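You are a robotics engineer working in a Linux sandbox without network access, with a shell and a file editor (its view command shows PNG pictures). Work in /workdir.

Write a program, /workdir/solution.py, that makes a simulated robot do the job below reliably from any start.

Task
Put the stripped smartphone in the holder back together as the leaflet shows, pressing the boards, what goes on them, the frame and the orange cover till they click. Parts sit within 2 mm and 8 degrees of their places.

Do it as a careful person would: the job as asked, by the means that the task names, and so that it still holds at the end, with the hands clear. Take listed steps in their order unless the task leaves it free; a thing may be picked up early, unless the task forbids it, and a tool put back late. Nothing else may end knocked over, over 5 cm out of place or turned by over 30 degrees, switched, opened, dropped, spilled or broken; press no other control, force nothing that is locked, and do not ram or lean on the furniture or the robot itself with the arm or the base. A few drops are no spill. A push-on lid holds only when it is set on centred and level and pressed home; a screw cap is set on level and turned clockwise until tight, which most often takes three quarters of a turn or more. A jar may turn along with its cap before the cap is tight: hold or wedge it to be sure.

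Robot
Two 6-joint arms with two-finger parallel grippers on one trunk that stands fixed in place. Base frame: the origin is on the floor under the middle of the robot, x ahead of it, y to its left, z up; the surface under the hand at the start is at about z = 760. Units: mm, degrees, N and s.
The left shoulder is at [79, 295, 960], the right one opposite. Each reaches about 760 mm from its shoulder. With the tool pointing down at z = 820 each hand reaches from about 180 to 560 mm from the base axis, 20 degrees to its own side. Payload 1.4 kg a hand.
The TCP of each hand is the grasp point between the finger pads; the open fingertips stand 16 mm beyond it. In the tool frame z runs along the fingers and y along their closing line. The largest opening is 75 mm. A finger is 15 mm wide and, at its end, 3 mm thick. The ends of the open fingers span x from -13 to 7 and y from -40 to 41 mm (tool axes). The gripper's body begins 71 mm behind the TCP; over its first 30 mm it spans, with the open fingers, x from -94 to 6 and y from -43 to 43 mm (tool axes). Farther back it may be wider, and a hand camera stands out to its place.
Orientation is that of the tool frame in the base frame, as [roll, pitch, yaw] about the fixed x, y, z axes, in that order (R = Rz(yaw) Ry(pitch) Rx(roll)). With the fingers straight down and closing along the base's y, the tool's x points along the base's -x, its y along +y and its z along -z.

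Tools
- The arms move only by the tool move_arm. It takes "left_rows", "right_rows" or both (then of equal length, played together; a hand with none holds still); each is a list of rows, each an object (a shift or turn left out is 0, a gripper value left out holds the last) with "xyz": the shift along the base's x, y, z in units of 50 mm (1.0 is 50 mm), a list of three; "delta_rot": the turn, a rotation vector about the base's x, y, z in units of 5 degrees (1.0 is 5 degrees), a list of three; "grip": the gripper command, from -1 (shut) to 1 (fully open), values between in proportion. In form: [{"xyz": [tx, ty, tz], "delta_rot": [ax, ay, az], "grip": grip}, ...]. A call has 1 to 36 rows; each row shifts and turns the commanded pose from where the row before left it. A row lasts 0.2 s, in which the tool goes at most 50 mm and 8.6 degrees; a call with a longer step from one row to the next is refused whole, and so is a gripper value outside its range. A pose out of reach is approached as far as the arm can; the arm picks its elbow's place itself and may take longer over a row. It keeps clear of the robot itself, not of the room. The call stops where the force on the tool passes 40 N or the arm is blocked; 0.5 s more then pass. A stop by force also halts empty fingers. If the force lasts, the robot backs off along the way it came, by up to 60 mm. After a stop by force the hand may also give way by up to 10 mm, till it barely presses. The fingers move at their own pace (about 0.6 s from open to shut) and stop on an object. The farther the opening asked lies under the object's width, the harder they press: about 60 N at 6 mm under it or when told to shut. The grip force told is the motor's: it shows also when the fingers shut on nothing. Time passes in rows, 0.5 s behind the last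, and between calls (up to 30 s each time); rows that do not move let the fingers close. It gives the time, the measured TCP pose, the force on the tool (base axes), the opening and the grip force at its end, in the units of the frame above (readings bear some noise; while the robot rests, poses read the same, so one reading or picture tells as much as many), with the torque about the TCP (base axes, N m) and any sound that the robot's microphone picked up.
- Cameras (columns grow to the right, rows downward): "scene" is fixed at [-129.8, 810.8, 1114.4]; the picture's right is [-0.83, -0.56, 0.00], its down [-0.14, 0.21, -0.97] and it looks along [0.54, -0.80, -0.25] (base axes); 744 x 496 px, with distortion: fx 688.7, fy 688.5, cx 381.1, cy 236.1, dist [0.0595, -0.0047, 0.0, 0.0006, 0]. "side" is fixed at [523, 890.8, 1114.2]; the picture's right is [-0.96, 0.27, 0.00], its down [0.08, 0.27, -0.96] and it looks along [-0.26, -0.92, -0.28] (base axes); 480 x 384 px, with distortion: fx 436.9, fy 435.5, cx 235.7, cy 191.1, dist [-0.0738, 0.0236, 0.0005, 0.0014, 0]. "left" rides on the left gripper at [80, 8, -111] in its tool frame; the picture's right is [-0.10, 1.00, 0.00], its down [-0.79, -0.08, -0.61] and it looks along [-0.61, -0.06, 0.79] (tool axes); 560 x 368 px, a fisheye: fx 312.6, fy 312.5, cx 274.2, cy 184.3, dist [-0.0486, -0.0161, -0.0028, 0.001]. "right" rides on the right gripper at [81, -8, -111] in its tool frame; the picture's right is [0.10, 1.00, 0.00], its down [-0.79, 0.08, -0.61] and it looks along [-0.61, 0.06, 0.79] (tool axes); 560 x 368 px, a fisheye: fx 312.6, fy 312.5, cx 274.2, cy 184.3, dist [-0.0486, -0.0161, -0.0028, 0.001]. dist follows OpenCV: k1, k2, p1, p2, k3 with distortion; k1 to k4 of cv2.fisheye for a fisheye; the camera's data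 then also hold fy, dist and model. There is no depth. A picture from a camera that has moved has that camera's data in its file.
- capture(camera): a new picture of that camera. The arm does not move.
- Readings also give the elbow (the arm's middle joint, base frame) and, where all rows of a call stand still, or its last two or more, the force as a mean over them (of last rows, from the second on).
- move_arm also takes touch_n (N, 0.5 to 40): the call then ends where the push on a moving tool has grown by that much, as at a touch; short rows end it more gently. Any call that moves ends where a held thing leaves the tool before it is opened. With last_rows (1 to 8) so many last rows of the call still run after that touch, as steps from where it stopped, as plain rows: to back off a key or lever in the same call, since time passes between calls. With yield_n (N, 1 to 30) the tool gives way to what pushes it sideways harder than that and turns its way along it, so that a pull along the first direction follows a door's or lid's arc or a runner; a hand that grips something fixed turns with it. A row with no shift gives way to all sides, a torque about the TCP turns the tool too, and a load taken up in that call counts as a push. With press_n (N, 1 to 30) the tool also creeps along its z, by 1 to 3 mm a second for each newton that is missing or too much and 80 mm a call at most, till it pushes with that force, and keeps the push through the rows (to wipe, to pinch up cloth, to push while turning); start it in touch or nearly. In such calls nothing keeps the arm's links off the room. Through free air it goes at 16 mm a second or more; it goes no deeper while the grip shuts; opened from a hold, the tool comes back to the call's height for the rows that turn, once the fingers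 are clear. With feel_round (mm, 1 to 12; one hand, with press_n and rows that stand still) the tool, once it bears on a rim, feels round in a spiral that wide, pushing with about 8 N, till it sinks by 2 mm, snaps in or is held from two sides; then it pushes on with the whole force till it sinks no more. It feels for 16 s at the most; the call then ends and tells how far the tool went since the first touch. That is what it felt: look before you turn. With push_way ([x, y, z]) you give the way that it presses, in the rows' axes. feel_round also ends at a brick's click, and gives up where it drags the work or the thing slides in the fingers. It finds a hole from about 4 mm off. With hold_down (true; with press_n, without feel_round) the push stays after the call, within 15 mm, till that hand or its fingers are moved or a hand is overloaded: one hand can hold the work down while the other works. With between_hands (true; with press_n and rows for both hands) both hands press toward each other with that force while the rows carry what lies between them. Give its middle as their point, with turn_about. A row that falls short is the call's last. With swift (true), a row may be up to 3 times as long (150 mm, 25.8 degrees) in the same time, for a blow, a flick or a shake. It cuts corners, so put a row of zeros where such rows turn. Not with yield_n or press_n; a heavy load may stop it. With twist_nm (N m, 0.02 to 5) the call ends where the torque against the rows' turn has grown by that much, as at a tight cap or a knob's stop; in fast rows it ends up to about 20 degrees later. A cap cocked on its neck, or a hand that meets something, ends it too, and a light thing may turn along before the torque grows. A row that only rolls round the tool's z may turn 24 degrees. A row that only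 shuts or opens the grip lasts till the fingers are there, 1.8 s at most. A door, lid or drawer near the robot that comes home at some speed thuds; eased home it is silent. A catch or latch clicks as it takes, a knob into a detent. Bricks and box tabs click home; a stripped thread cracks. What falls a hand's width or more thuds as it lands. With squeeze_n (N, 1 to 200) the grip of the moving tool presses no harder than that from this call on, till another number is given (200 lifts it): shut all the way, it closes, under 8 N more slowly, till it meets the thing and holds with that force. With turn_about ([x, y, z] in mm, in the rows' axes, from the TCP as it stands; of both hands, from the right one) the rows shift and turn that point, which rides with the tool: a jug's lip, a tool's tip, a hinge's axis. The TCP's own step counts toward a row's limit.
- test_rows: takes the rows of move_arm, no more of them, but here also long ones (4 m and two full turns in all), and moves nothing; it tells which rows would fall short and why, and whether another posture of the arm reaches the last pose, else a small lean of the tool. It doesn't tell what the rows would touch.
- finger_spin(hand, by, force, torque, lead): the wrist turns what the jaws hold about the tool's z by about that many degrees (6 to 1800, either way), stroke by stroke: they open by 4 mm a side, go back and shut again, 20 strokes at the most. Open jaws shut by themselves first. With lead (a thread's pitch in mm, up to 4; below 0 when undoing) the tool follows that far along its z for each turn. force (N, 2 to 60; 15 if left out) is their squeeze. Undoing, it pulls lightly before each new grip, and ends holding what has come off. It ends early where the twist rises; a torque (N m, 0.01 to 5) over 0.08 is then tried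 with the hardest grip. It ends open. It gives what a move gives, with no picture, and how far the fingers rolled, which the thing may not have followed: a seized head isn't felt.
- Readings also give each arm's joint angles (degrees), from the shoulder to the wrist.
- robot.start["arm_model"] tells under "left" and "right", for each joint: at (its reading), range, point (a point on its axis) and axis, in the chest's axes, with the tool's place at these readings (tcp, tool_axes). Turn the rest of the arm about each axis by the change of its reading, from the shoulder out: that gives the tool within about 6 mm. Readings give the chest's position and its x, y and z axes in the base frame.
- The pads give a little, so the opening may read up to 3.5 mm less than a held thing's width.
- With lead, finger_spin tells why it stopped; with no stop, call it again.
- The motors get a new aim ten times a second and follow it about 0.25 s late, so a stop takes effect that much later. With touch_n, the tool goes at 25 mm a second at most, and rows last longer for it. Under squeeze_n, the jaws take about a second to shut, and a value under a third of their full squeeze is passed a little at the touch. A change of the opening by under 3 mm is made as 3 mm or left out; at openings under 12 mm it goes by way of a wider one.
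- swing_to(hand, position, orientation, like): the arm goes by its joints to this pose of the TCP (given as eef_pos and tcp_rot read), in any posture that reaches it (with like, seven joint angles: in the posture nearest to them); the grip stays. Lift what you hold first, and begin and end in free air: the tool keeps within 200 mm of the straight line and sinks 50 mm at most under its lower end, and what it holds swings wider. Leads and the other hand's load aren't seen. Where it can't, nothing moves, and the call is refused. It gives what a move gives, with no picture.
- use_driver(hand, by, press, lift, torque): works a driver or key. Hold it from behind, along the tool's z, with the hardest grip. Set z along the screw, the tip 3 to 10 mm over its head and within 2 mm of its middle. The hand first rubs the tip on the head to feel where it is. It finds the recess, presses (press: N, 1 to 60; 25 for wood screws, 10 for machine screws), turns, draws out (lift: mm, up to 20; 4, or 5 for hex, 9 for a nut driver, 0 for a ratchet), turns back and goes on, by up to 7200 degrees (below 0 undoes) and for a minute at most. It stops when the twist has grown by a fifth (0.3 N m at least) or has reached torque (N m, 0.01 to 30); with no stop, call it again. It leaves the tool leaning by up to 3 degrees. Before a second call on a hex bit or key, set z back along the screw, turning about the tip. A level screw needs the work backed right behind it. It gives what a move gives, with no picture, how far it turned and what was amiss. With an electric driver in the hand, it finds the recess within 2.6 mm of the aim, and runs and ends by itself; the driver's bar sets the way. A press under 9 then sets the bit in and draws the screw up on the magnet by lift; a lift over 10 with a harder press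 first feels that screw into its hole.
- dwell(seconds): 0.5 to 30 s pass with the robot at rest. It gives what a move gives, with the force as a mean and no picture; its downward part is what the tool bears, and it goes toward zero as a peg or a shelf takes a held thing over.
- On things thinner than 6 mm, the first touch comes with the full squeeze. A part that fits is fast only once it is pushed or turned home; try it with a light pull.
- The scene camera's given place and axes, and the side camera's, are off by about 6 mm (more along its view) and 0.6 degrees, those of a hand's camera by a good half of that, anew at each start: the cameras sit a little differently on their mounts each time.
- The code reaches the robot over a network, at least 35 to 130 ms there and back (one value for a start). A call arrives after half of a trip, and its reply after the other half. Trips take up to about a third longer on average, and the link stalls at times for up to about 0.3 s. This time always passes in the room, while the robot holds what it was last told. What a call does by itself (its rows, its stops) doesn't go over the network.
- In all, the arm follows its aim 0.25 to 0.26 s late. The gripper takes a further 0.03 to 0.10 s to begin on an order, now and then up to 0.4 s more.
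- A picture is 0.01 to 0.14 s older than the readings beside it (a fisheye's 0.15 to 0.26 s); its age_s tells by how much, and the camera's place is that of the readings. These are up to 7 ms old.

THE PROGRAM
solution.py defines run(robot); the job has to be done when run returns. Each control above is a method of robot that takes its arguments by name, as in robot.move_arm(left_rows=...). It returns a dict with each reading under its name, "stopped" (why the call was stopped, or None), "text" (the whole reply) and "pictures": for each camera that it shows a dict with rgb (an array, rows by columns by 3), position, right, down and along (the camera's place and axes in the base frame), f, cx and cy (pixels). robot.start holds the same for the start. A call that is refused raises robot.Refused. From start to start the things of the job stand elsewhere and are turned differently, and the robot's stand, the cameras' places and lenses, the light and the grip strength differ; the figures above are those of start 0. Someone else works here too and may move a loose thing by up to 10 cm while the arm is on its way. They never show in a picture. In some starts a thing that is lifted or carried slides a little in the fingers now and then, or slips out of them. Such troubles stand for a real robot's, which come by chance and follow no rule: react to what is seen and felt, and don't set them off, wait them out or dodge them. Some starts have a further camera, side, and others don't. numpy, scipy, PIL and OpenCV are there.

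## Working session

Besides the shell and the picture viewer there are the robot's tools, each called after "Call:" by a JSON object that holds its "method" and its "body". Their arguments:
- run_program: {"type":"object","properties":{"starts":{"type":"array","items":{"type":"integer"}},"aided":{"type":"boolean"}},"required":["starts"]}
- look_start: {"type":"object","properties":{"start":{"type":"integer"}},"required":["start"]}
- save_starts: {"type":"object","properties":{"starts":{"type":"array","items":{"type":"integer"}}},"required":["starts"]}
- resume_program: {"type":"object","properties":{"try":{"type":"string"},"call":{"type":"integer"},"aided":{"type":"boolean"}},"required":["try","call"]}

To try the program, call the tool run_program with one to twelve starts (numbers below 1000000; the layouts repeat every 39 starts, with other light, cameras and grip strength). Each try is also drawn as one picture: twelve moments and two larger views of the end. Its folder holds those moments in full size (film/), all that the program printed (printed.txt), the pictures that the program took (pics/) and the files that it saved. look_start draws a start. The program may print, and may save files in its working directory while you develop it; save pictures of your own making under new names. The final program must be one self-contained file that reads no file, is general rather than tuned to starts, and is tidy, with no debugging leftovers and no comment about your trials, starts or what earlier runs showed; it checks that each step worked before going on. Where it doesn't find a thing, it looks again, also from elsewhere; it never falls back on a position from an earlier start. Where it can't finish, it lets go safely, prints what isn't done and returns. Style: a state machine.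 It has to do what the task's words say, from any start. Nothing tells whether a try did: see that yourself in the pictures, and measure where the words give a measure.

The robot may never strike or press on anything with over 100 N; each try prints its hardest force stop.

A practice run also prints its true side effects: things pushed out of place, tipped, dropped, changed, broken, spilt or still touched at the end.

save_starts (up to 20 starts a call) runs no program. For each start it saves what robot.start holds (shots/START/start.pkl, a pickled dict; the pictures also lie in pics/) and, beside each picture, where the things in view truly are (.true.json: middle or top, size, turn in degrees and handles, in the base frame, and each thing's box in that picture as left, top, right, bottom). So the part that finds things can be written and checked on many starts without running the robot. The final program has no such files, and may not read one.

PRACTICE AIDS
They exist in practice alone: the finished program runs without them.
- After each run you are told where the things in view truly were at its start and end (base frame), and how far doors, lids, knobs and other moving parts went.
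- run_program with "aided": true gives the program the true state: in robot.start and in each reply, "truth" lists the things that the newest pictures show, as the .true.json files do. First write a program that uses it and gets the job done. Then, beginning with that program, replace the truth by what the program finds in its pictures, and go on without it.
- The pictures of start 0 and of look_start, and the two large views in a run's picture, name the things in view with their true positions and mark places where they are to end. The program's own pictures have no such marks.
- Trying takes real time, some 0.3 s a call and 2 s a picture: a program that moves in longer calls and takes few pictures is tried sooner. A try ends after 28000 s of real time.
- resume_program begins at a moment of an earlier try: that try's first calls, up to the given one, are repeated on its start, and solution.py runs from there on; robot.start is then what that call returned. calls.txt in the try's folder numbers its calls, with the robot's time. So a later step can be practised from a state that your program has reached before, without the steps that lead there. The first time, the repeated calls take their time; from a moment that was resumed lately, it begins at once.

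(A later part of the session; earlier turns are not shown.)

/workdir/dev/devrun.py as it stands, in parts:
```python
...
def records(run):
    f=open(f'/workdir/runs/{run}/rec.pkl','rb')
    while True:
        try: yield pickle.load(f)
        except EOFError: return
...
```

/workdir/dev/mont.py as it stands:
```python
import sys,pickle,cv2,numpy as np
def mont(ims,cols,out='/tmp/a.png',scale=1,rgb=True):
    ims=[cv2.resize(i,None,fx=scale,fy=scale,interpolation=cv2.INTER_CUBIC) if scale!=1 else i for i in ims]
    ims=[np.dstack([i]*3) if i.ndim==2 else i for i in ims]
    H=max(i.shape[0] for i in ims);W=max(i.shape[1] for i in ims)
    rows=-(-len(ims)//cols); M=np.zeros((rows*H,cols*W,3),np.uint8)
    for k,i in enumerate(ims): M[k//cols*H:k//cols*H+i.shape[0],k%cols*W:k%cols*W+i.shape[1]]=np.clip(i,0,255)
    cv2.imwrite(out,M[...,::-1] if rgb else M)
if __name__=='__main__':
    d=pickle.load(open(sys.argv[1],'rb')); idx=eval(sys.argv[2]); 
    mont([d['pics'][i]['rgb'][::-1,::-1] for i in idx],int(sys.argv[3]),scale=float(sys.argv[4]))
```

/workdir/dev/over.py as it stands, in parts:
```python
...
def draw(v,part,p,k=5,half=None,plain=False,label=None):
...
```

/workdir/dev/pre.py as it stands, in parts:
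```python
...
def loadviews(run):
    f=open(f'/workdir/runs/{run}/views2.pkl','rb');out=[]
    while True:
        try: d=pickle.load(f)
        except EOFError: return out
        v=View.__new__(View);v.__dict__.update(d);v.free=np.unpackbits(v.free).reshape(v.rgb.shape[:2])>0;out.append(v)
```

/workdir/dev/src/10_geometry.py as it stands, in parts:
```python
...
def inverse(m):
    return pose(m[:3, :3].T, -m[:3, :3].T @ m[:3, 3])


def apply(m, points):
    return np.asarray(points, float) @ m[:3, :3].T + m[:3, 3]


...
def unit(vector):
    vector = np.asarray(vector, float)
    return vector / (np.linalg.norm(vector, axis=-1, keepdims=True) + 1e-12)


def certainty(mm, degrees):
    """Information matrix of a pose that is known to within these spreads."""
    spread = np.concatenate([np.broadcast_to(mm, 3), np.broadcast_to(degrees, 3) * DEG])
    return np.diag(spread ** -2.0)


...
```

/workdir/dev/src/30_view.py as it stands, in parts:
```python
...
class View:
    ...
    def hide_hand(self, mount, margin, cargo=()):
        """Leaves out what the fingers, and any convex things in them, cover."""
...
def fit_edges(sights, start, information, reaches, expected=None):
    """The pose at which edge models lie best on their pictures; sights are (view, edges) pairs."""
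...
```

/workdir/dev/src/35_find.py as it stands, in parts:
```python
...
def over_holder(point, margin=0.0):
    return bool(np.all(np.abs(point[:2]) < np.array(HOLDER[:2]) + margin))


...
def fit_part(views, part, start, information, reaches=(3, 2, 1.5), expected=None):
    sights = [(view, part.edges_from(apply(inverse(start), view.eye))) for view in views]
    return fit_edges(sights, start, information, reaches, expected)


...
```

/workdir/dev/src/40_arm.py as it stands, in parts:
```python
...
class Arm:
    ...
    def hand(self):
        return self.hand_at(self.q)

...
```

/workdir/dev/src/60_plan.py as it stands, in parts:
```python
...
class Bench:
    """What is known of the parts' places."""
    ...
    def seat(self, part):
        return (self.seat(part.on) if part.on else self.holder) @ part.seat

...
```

View /tmp/b.png

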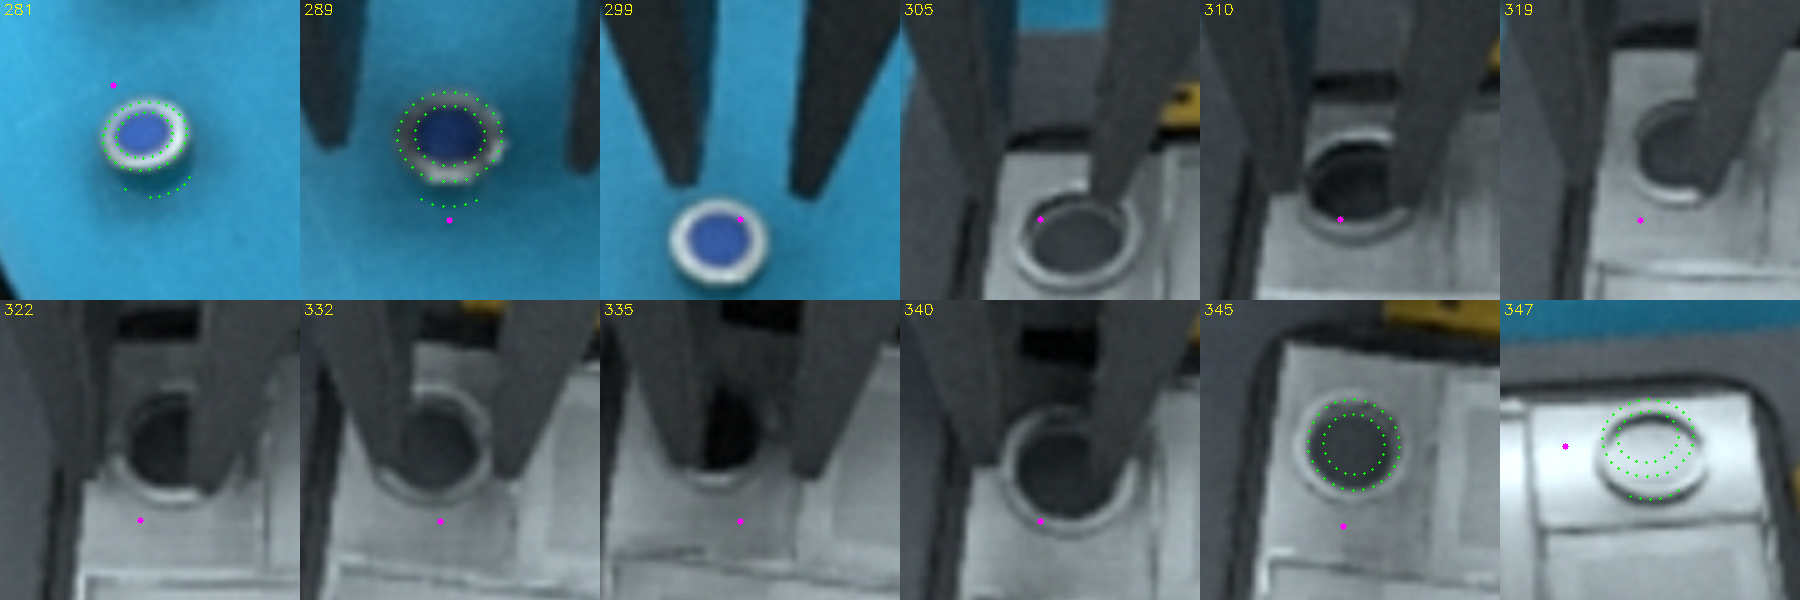

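View /tmp/a.png

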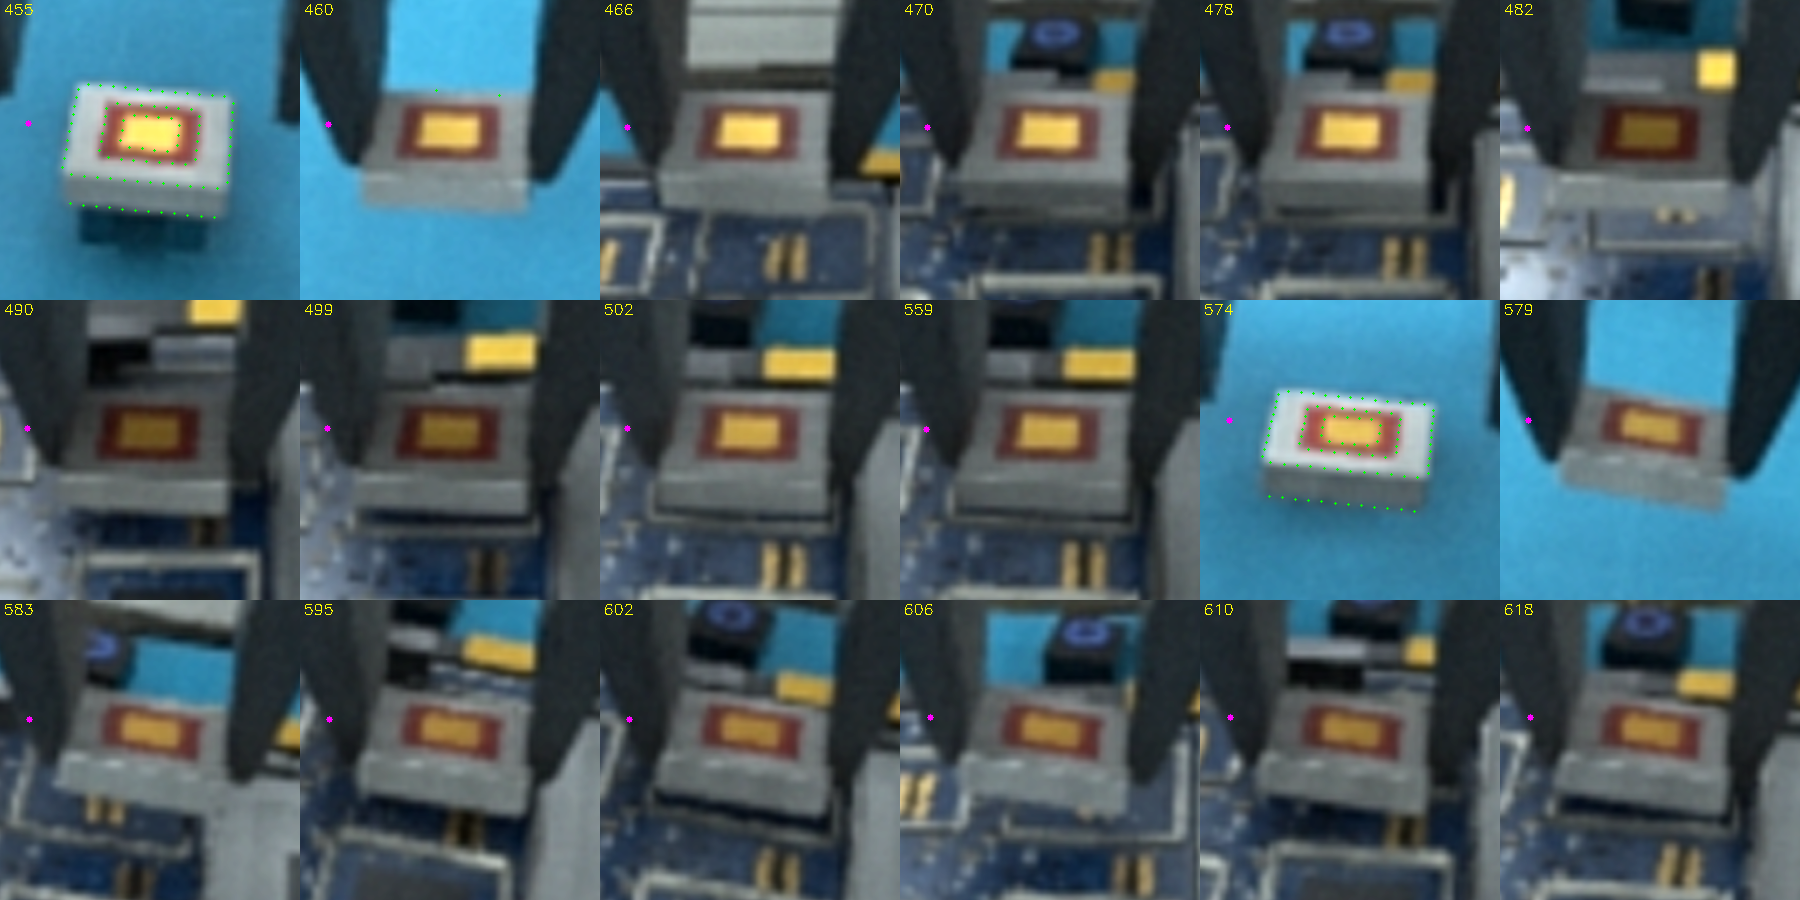

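```bash
cd /workdir/dev; cat > t1.py <<'EOF'
from pre import *
R=list(devrun.records('023_start46'))
for n in list(range(294,304))+list(range(455,464)):
    name,kw,r=R[n]
    if name=='move_arm': print(n,{k:v for k,v in kw.items() if 'rows' not in k},[x.get('grip') for x in kw.get('right_rows',[])][:1],r['right_width'],r['right_grasp_force'],r['stopped'],r.get('heard'))
V=loadviews('023_start46');b=Bench();PT={p.name:p for p in b.parts}
for v in V:
    if v.tag[1] in('sim reader','logic board') and v.held is not None and hasattr(v,'part') and v.n<640:
        p=PT[v.tag[1]];goal=b.seat(p)
        f=fit_edges([(v,BENCH_EDGES)],np.eye(4),certainty(5,3),(2.5,1.5,1.5))
        c=np.linalg.inv(f.information);pt=goal[:3,3];J=np.hstack([np.eye(3),-np.cross(np.eye(3),pt).T*-1]);
        print(v.n,v.tag,apply(inverse(goal)@v.part,[0,0,0]),'free fit moves it by',apply(inverse(f.pose),pt)-pt,'sd',np.sqrt(np.diag(J@c@J.T)),round(f.share,2),round(f.matched),unit(pt-v.eye))
EOF
python3 t1.py
```

```text
294 {} [None] 19.7 0.0 None None
295 {} [None] 19.7 0.0 None None
296 {} [None] 19.7 0.1 None None
297 {'squeeze_n': 45} [-1.0] 8.2 0.0 stopped in row 1 (right hand): the force on the tool passed its limit at 40 N (the readings are from after the stop); the commanded pose is now the measured one None
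298 {} [None] 8.2 0.0 None None
300 {} [None] 8.2 0.1 None None
302 {} [None] 8.2 0.1 None None
303 {} [None] 8.2 0.0 None None
456 {} [None] 24.0 0.0 None None
457 {} [None] 24.0 0.2 None None
458 {'squeeze_n': 45} [-1.0] 13.9 41.8 None None
459 {} [None] 13.9 42.5 None None
461 {} [None] 13.9 42.3 None None
463 {} [None] 13.9 42.2 None None
404 ('left', 'logic board') [ 14.94 104.42   9.  ] free fit moves it by [-0.02  0.   -0.01] sd [0.11 0.05 0.29] 0.97 103 [-0.03 -0.33 -0.95]
411 ('left', 'logic board') [ 1.62 -3.82  8.47] free fit moves it by [ 0.   -0.04  0.02] sd [0.05 0.08 0.09] 0.91 235 [ 0.08  0.27 -0.96]
422 ('left', 'logic board') [ 0.57 -1.03  1.56] free fit moves it by [-0.02 -0.02  0.02] sd [0.04 0.07 0.08] 0.91 243 [ 0.06  0.26 -0.96]
429 ('left', 'logic board') [ 3.14 -2.78  1.91] free fit moves it by [ 0.02 -0.01 -0.  ] sd [0.04 0.08 0.09] 0.92 236 [ 0.05  0.27 -0.96]
436 ('left', 'logic board') [-0.55 -0.18  1.19] free fit moves it by [ 0.01 -0.    0.  ] sd [0.04 0.07 0.08] 0.89 241 [ 0.06  0.27 -0.96]
439 ('left', 'logic board') [-0.34 -0.1   0.5 ] free fit moves it by [ 0.03 -0.02  0.01] sd [0.04 0.07 0.08] 0.91 246 [ 0.04  0.29 -0.96]
460 ('right', 'sim reader') [-159.33   -6.09    7.78] free fit moves it by [ 0.02 -0.01  0.02] sd [0.16 0.13 0.11] 0.7 180 [ 0.93  0.04 -0.36]
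466 ('right', 'sim reader') [2.99 2.72 9.13] free fit moves it by [ 0.03  0.05 -0.05] sd [0.06 0.05 0.05] 0.84 320 [ 0.79  0.07 -0.61]
470 ('right', 'sim reader') [1.81 1.64 0.44] free fit moves it by [-0.01 -0.01  0.01] sd [0.06 0.05 0.05] 0.88 326 [ 0.81  0.08 -0.58]
478 ('right', 'sim reader') [2.19 1.02 0.16] free fit moves it by [-0.01 -0.    0.01] sd [0.06 0.04 0.04] 0.88 328 [ 0.81  0.08 -0.58]
482 ('right', 'sim reader') [-3.28  1.88  8.19] free fit moves it by [ 0.03  0.04 -0.04] sd [0.05 0.04 0.05] 0.85 319 [ 0.65  0.07 -0.75]
490 ('right', 'sim reader') [-3.97  1.55 -0.26] free fit moves it by [-0.02 -0.03  0.02] sd [0.05 0.05 0.05] 0.85 312 [ 0.68  0.07 -0.73]
499 ('right', 'sim reader') [ 2.18 -0.58 -0.2 ] free fit moves it by [-0.01 -0.    0.01] sd [0.05 0.04 0.05] 0.87 324 [ 0.68  0.08 -0.73]
502 ('right', 'sim reader') [ 2.5  -0.86 -0.55] free fit moves it by [-0.03 -0.03  0.04] sd [0.05 0.04 0.05] 0.87 326 [ 0.74  0.04 -0.67]
506 ('right', 'sim reader') [ 2.38 -4.32  8.52] free fit moves it by [-0.02 -0.02  0.01] sd [0.07 0.04 0.06] 0.87 326 [ 0.78 -0.   -0.62]
510 ('right', 'sim reader') [ 4.16 -2.37  0.52] free fit moves it by [ 0.   -0.01  0.  ] sd [0.07 0.04 0.05] 0.8 297 [ 0.81 -0.02 -0.59]
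520 ('right', 'sim reader') [ 2.38 -0.64  0.54] free fit moves it by [-0.02 -0.02  0.03] sd [0.07 0.04 0.06] 0.85 316 [ 0.81 -0.02 -0.58]
524 ('right', 'sim reader') [0.86 3.33 9.04] free fit moves it by [ 0.03  0.03 -0.03] sd [0.07 0.05 0.05] 0.85 321 [ 0.79  0.05 -0.61]
528 ('right', 'sim reader') [1.73 2.31 0.66] free fit moves it by [-0.   -0.01  0.01] sd [0.06 0.05 0.05] 0.84 312 [ 0.81  0.06 -0.58]
538 ('right', 'sim reader') [ 2.02 -0.63  0.84] free fit moves it by [-0.01 -0.    0.01] sd [0.06 0.04 0.04] 0.86 317 [ 0.81  0.07 -0.59]
544 ('right', 'sim reader') [-1.86  1.97  8.21] free fit moves it by [ 0.02  0.03 -0.03] sd [0.05 0.05 0.05] 0.86 321 [ 0.66  0.07 -0.75]
550 ('right', 'sim reader') [-3.64  1.77 -0.11] free fit moves it by [-0.01 -0.01  0.01] sd [0.05 0.04 0.05] 0.85 311 [ 0.69  0.07 -0.72]
556 ('right', 'sim reader') [ 1.96 -0.63  0.13] free fit moves it by [-0.01 -0.    0.01] sd [0.05 0.04 0.05] 0.88 327 [ 0.69  0.08 -0.72]
559 ('right', 'sim reader') [ 2.29 -0.84 -0.43] free fit moves it by [-0.03 -0.03  0.04] sd [0.06 0.04 0.05] 0.86 321 [ 0.74  0.04 -0.67]
579 ('right', 'sim reader') [-162.29   35.13    1.18] free fit moves it by [-0.09  0.03 -0.  ] sd [0.19 0.1  0.07] 0.62 190 [ 0.96 -0.1  -0.26]
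583 ('right', 'sim reader') [-1.67 -4.18  6.1 ] free fit moves it by [ 0.    0.   -0.01] sd [0.07 0.04 0.05] 0.88 325 [ 0.8   0.02 -0.6 ]
595 ('right', 'sim reader') [-3.81 -2.09  0.33] free fit moves it by [ 0.01  0.01 -0.01] sd [0.07 0.04 0.05] 0.86 327 [ 0.79  0.   -0.62]
602 ('right', 'sim reader') [ 2.46 -0.07  0.13] free fit moves it by [ 0.02  0.02 -0.02] sd [0.06 0.04 0.05] 0.81 305 [ 0.79 -0.01 -0.62]
606 ('right', 'sim reader') [-4.05  4.29  6.72] free fit moves it by [-0.  0.  0.] sd [0.07 0.05 0.05] 0.83 313 [ 0.77  0.06 -0.63]
610 ('right', 'sim reader') [-3.43  2.12  0.35] free fit moves it by [-0. -0.  0.] sd [0.06 0.05 0.05] 0.82 307 [ 0.79  0.08 -0.61]
618 ('right', 'sim reader') [ 2.34 -0.35  0.33] free fit moves it by [-0.    0.03 -0.02] sd [0.06 0.05 0.04] 0.84 316 [ 0.78  0.09 -0.61]
621 ('right', 'sim reader') [3.32 0.5  7.66] free fit moves it by [-0.01  0.02 -0.03] sd [0.06 0.05 0.04] 0.75 285 [ 0.86  0.08 -0.5 ]
625 ('right', 'sim reader') [3.78 3.24 0.39] free fit moves it by [ 0.03  0.03 -0.04] sd [0.07 0.05 0.04] 0.8 300 [ 0.89  0.07 -0.46]
635 ('right', 'sim reader') [ 2.65 -0.39  0.45] free fit moves it by [ 0.04 -0.01  0.  ] sd [0.07 0.05 0.04] 0.8 298 [ 0.88  0.09 -0.46]
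```

```bash
cd /workdir/dev; cat > t1.py <<'EOF'
from pre import *
b=Bench();PT={p.name:p for p in b.parts}
def inside(v):
    v=copy.copy(v);v.camera=v.mount;v.hide_hand(v.mount,1);return v
for run,names,hi in(('023_start46',('sim reader','charging board','headphone module'),560),('023_start62',('battery','charging board'),560)):
  for v in loadviews(run):
    if v.tag[1] in names and v.held is not None and hasattr(v,'part') and v.n<hi:
        p=PT[v.tag[1]];goal=b.seat(p)
        f=fit_part([inside(v)],p,v.held,certainty(3,.5),(2.5,1.5,1.5))
        d=(v.hand@f.pose-v.hand@v.held)[:3,3];ray=unit(v.part[:3,3]-v.eye)
        print(v.n,v.tag[1][:6],apply(inverse(goal)@v.part,[0,0,0]),'free held: along',round(d@ray,2),'across',d-ray*(d@ray),round(f.share,2))
EOF
python3 t1.py
```

```text
40 headph [-66.4  256.35   5.69] free held: along 0.43 across [-0.29  0.81  0.29] 0.3
46 headph [ 1.6  -4.49  6.96] free held: along 0.98 across [-0.05 -0.1  -0.03] 0.58
54 headph [ 2.15 -3.06  0.9 ] free held: along 0.02 across [ 0.   -0.07 -0.02] 0.49
65 headph [ 1.44 -1.25 -0.02] free held: along 1.99 across [-0.12  0.12  0.  ] 0.39
70 headph [2.91 4.19 9.14] free held: along 2.44 across [-0.15  0.1   0.02] 0.46
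77 headph [ 0.25  3.26 -0.14] free held: along -2.23 across [ 0.14 -0.14 -0.04] 0.38
86 headph [1.34 2.34 0.37] free held: along -1.49 across [ 0.09 -0.11 -0.03] 0.36
95 headph [-0.38  0.67 -0.26] free held: along 1.38 across [-0.08  0.08  0.02] 0.32
356 chargi [ 38.97 -81.48   6.52] free held: along -0.16 across [ 0.83  0.25 -0.13] 0.6
361 chargi [-1.82 -2.03  7.73] free held: along 0.62 across [ 0.03  0.04 -0.03] 0.74
371 chargi [-3.8  -2.48  0.67] free held: along 0.02 across [-0.01 -0.02  0.01] 0.76
381 chargi [ 0.5  -1.01  0.17] free held: along 0.81 across [-0.01 -0.1   0.07] 0.68
384 chargi [ 0.42 -0.79 -0.34] free held: along -0.12 across [-0.07 -0.17  0.11] 0.75
460 sim re [-159.33   -6.09    7.78] free held: along -2.22 across [-0.07  0.21 -0.07] 0.33
466 sim re [2.99 2.72 9.13] free held: along -3.47 across [-0.02  0.02 -0.02] 0.87
470 sim re [1.81 1.64 0.44] free held: along -0.31 across [ 0.04 -0.04  0.06] 0.84
478 sim re [2.19 1.02 0.16] free held: along -0.47 across [ 0.05 -0.04  0.07] 0.86
482 sim re [-3.28  1.88  8.19] free held: along 0.44 across [ 0.07 -0.01  0.06] 0.79
490 sim re [-3.97  1.55 -0.26] free held: along -1.73 across [-0.   -0.01 -0.  ] 0.81
499 sim re [ 2.18 -0.58 -0.2 ] free held: along -1.52 across [ 0. -0.  0.] 0.77
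502 sim re [ 2.5  -0.86 -0.55] free held: along -0.7 across [ 0.02 -0.03  0.02] 0.91
506 sim re [ 2.38 -4.32  8.52] free held: along -1.81 across [-0.01 -0.02 -0.01] 0.88
510 sim re [ 4.16 -2.37  0.52] free held: along -1.86 across [-0.02 -0.02 -0.03] 0.95
520 sim re [ 2.38 -0.64  0.54] free held: along -1.73 across [-0.04  0.01 -0.06] 0.89
524 sim re [0.86 3.33 9.04] free held: along -1.29 across [-0.01 -0.01 -0.02] 0.86
528 sim re [1.73 2.31 0.66] free held: along 0.23 across [ 0.01 -0.01  0.02] 0.88
538 sim re [ 2.02 -0.63  0.84] free held: along -0.91 across [-0.01  0.01 -0.01] 0.93
544 sim re [-1.86  1.97  8.21] free held: along 0.28 across [0.03 0.01 0.03] 0.78
550 sim re [-3.64  1.77 -0.11] free held: along -1.27 across [-0.01  0.01 -0.  ] 0.78
556 sim re [ 1.96 -0.63  0.13] free held: along -1.42 across [-0.01  0.01 -0.01] 0.75
559 sim re [ 2.29 -0.84 -0.43] free held: along -0.58 across [-0.01 -0.02 -0.01] 0.89
46 chargi [ 31.53 -82.28   3.48] free held: along 0.96 across [-0.05 -0.09 -0.04] 0.81
52 chargi [-2.49  4.53  9.4 ] free held: along 1.44 across [-0.03  0.03 -0.01] 0.87
58 chargi [-3.44  3.08  2.08] free held: along 1.13 across [0.02 0.05 0.02] 0.9
68 chargi [ 0.44 -0.59  1.47] free held: along 1.25 across [ 0.03 -0.03  0.01] 0.81
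71 chargi [ 0.43 -0.5   0.92] free held: along 0.93 across [0.03 0.03 0.02] 0.82
136 batter [-133.96 -236.85    2.06] free held: along -0.94 across [ 0.49 -0.16  0.34] 0.9
141 batter [1.82 3.24 7.25] free held: along -1.17 across [-0.15  0.11  0.08] 0.79
147 batter [0.87 1.82 2.12] free held: along -0.27 across [0.04 0.01 0.  ] 0.79
155 batter [-0.54 -0.13  1.77] free held: along -1.33 across [ 0.07 -0.01 -0.  ] 0.7
158 batter [-0.48 -0.06  0.83] free held: along -0.39 across [-0.1   0.01  0.01] 0.73
177 batter [ 1.26  1.66 20.89] free held: along -0.55 across [ 0.09 -0.64 -0.58] 0.77
183 batter [-1.34 -3.01  7.1 ] free held: along 0.32 across [-0.02 -0.01 -0.01] 0.79
187 batter [-1.07 -2.88  2.93] free held: along 0.16 across [-0.03  0.    0.  ] 0.77
197 batter [0.69 0.26 2.21] free held: along -0.32 across [0.01 0.03 0.02] 0.79
200 batter [0.63 0.19 0.45] free held: along -1.37 across [ 0.07  0.   -0.  ] 0.68
```

```bash
cd /workdir; F='found\|held share\| q \|spot \|== PLAN\|== PICK\|shut -[01]\|opened\|at grasp True\|dragged'; for s in 47 64; do echo "#### $s"; dev/lg 023_start$s "PLAN head" | grep -v "$F" | cut -c1-150| head -62; done
```

```text
#### 47
 hold ('left', 0, -90, 4) -1.4 (0, 0) False
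== RECOVER headphone module t 52.6
== EXAMINE headphone module t 55.2
 examined 2.17 0.0 [-111.77 -245.67 0. -0. -0. 25.45]
 hold ('left', 0, -90, 4) -1.4 (0, 0) False
 at grasp False 10 [1.41 -0.76 0.49 -0.21 0.3 -0.08] [47.4 59.22 65.58 17.38 77.91 -15.84]
== INSERT headphone module t 85.2
 landed 8 [0.46 -0.4 4.43] -> [-0.41 -0.84 2. ] yaw 0.4
 cornered [-1. 1.] [3.16 0.4 0.77] yaw 0.6
 landed 3 [-0.15 0.04 4.27] -> [2.09 0.78 1.81] yaw -0.6
 slid 1 [-3.77 -3.06 -2.34 -1.3 29.3 ] [6.39 29.3 ]
 landed 6 [-0.27 -0.05 3.53] -> [1.44 -1.28 1.13] yaw 0.5
 cornered [-1. 1.] [-1.49 0.67 0.77] yaw 0.7
== CHECK headphone module t 159.7
 check share 0.37 like 0.72 [1.3 1.43 0.77 0.67 8.32 -7.21]
 hold ('left', 1, 0, 4) -7.4 (0, 0) [-150. -100. 0. -0. 0. -60.]
 at grasp False 10 [-1.14 -0.37 -0.21 -0.18 0.12 -0.04] [17.28 48.87 78.26 21.38 96.73 12.95]
== LAY_DOWN headphone module t 191.3
 hold ('left', 0, 90, 0) -4.3 (0, 0) False
== INSERT headphone module t 226.8
 landed 4 [0.04 0.13 3.15] -> [0.04 0.68 -0.27] yaw 0.6
 cornered [-1. 1.] [0.7 -0.74 -0.49] yaw 0.6
== CHECK headphone module t 251.6
 check share 0.75 like 0.77 [-0.53 -0.97 1.22 -7.96 -3.88 0.1 ]
 hold ('left', 0, 90, 1) -9.3 (0, 0) [-150. -100. 0. 0. 0. -60.]
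== LAY_DOWN headphone module t 284.9
 hold ('left', 0, 90, -2) -3.8 (0, 0) False
== INSERT headphone module t 315.4
 landed 3 [0.22 -0.52 3.12] -> [0.75 1.6 -0.53] yaw 0.5
 cornered [-1. 1.] [-1.65 -0.59 -0.8 ] yaw 0.6
 landed 8 [-0.1 -0.86 2.46] -> [-0.24 -0.89 -0.15] yaw -0.7
 cornered [-1. -1.] [0.52 2.75 -1.27] yaw -0.9
 landed 2 [0.5 0.3 4.24] -> [0.1 0.36 2.1 ] yaw 0.5
 slid 0 [2.08 6.86] [6.86 -1.8 ]
 landed 7 [0.43 -0.04 3.34] -> [0.33 -0.64 -0.95] yaw -0.6
 cornered [-1. -1.] [-0.99 2.78 -1.28] yaw -1.0
 landed 6 [-0.63 0.37 2.75] -> [0.39 0.63 1.11] yaw 0.6
 slid 0 [2.38 5.78] [5.78 -0.77]
== LAY_DOWN headphone module t 424.4
 hold ('left', 0, 90, -3) -3.5 (0, 0) False
== INSERT headphone module t 465.2
 landed 1 [0.39 -0.19 3.43] -> [0.56 -0.36 -0.77] yaw 0.5
 cornered [-1. 1.] [-1.64 -1.17 -1.06] yaw 0.6
 landed 6 [0.14 -0.28 3.87] -> [1.23 -0. -1.23] yaw -0.5
 cornered [-1. -1.] [-1.53 1.22 -1.52] yaw -0.9
 landed 3 [-0.62 -0.09 4.7 ] -> [1. 0.25 -0.8 ] yaw 0.6
 cornered [-1. 1.] [-1.67 -1.24 -1.14] yaw 0.6
 landed 2 [0.09 -0.38 3.57] -> [0.08 -0.45 -1.32] yaw -0.4
 cornered [-1. -1.] [-1.47 1.19 -1.51] yaw -0.8
== CHECK headphone module t 564.0
 check share 0.64 like 0.79 [0.85 0.6 1.35 0.66 -17.47 -0.53]
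 hold ('left', 0, -90, 0) -7.5 (0, 0) [-150. -100. 0. -0. 0. 120.01]
 shut -7.9
== RECOVER headphone module t 587.9
== EXAMINE headphone module t 589.7
 examined 2.20 -6.0 [-220.37 -356.81 -6. -0. -0. 3.67]
 hold ('right', 0, -90, 0) -9.9 (0, 0) [-150. -100. 0. 0. 0. 90.01]
== EXAMINE headphone module t 605.0
== SURVEY headphone module t 611.7
 hold ('left', 0, -90, 3) -1.6 (0, 0) False
 (bench share 0.41 161.92 call 481 )
 shut 0.4
#### 64
 hold ('left', 0, 90, 0) -5.7 (0, 0) False
== INSERT headphone module t 70.3
 landed 1 [0.54 -0.39 4.58] -> [0.1 0.92 0.01] yaw 0.6
 cornered [-1. 1.] [0.67 -0.09 -0.97] yaw 0.5
== CHECK headphone module t 96.1
 check share 0.78 like 0.78 [-0.36 -1.25 1.27 -8.84 -2.29 -1.32]
 hold ('left', 0, 90, -1) -11.0 (0, 0) [-170. -20. 0. -0. 0. -60.]
== LAY_DOWN headphone module t 123.2
 hold ('left', 0, 90, -2) -4.4 (0, 0) False
== INSERT headphone module t 151.0
 landed 0 [-0.63 0.3 4.41] -> [-0.99 -0.43 -0.37] yaw 0.5
 cornered [-1. 1.] [0.73 -1.03 -0.85] yaw 0.6
== CHECK headphone module t 171.5
 check share 0.69 like 0.78 [-0.3 -1.1 1.06 -9.15 -1.56 -0.64]
 hold ('left', 0, 90, -1) -11.0 (0, 0) [-170. -20. 0. -0. -0. -90.01]
== LAY_DOWN headphone module t 200.1
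 hold ('left', 0, 90, 0) -4.3 (0, 0) False
== INSERT headphone module t 231.1
 landed 2 [-0.33 0.3 2.7 ] -> [0.44 1.32 -0.44] yaw 0.7
 cornered [-1. 1.] [0.71 -0.65 -0.89] yaw 0.6
== CHECK headphone module t 255.2
 check share 0.75 like 0.77 [-0.68 -1.22 1.36 -7.63 -2.26 -0.54]
 hold ('left', 0, 90, 1) -9.9 (0, 0) [-110. 20. 0. -0. -0. -60.]
== LAY_DOWN headphone module t 278.5
 hold ('left', 0, 90, -3) -3.7 (0, 0) False
== INSERT headphone module t 315.0
 landed 2 [0.1 -0.04 3.94] -> [-0.43 -1.47 -0.35] yaw -0.4
 cornered [1. 1.] [-1.21 -3.44 -0.43] yaw -0.4
 landed 2 [0.64 -0.31 4.8 ] -> [1.25 -1. -0.32] yaw 0.5
 cornered [-1. 1.] [-1.51 -1.84 -0.58] yaw 0.3
 landed 1 [-0.68 0.08 4.07] -> [0.03 -0.2 -0.75] yaw -0.7
 cornered [-1. -1.] [0.93 1.87 -0.27] yaw -1.3
== CHECK headphone module t 383.3
 check share 0.55 like 0.68 [0.1 1.35 -0.18 -6.52 -2.83 -3.36]
 hold ('left', 1, 0, 3) -1.4 (0, 0) False
== RECOVER selfie camera t 406.3
== EXAMINE selfie camera t 408.3
 examined 1.95 -6.0 [113.09 307.93 -1.45 46.78 -96.31 -96.32]
== EXAMINE selfie camera t 413.4
 examined 2.11 -6.0 [100.16 272.43 -1.45 67.03 72.69 72.69]
== EXAMINE selfie camera t 421.8
 examined 1.29 -6.0 [101.79 272.67 -6. -0. -0. -2.43]
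== EXAMINE selfie camera t 429.9
 examined 1.31 -6.0 [104.52 274.05 -6. 0. 0. 60.58]
== EXAMINE selfie camera t 436.2
 examined 1.24 -6.0 [101.43 272.32 -6. -0. -0. 23.24]
== EXAMINE selfie camera t 442.2
 examined 1.23 -6.0 [103.76 269.49 -6. 0. 0. 8.42]
== EXAMINE selfie camera t 447.6
 examined 1.71 None [96.38 262.73 -2.83 -2.61 16.12 12.43]
== EXAMINE selfie camera t 452.9
 examined 1.25 -6.0 [104.85 271.52 -6. -0. 0. 73.25]
== EXAMINE selfie camera t 458.5
 examined 1.23 -6.0 [102.05 278.87 -6. -0. 0. -2.83]
== EXAMINE selfie camera t 463.6
 examined 1.53 None [97.5 260.21 -4.57 11.96 -1.36 66.79]
== EXAMINE selfie camera t 470.0
 examined 1.27 None [99.66 271.77 -5.31 5.66 14.62 38.46]
== EXAMINE selfie camera t 478.8
 examined 1.23 -6.0 [102.13 278.1 -6. 0. -0. -6.66]
== FINISH selfie camera t 484.1
END t 488.5.9 setbacks {'headphone module': 3, 'selfie camera': 13}
```

```bash
cd /workdir/dev; cat > t1.py <<'EOF'
from over import *
b=Bench();p=b.parts[0];ims=[]
for run,ns in(('023_start64',None),):
    V=[v for v in loadviews(run) if v.tag[1]==p.name and hasattr(v,'part') and over_holder(v.part[:3,3])]
    print([(v.n,v.held is not None) for v in V])
    for v in V[:7]+V[-5:]:
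        ims.append(draw(v,p,v.part,5,45,True))
mont(ims,4)
EOF
python3 t1.py
```

```text
[(49, True), (52, True), (58, True), (63, False), (65, False), (70, False), (78, True), (103, True), (105, True), (113, True), (118, False), (120, False), (125, False), (134, True), (161, True), (165, True), (173, True), (178, False), (180, False), (184, False), (190, True), (219, True), (223, True), (235, True), (238, True), (242, True), (253, True), (256, True), (259, True), (269, True), (274, False), (276, False)]
```

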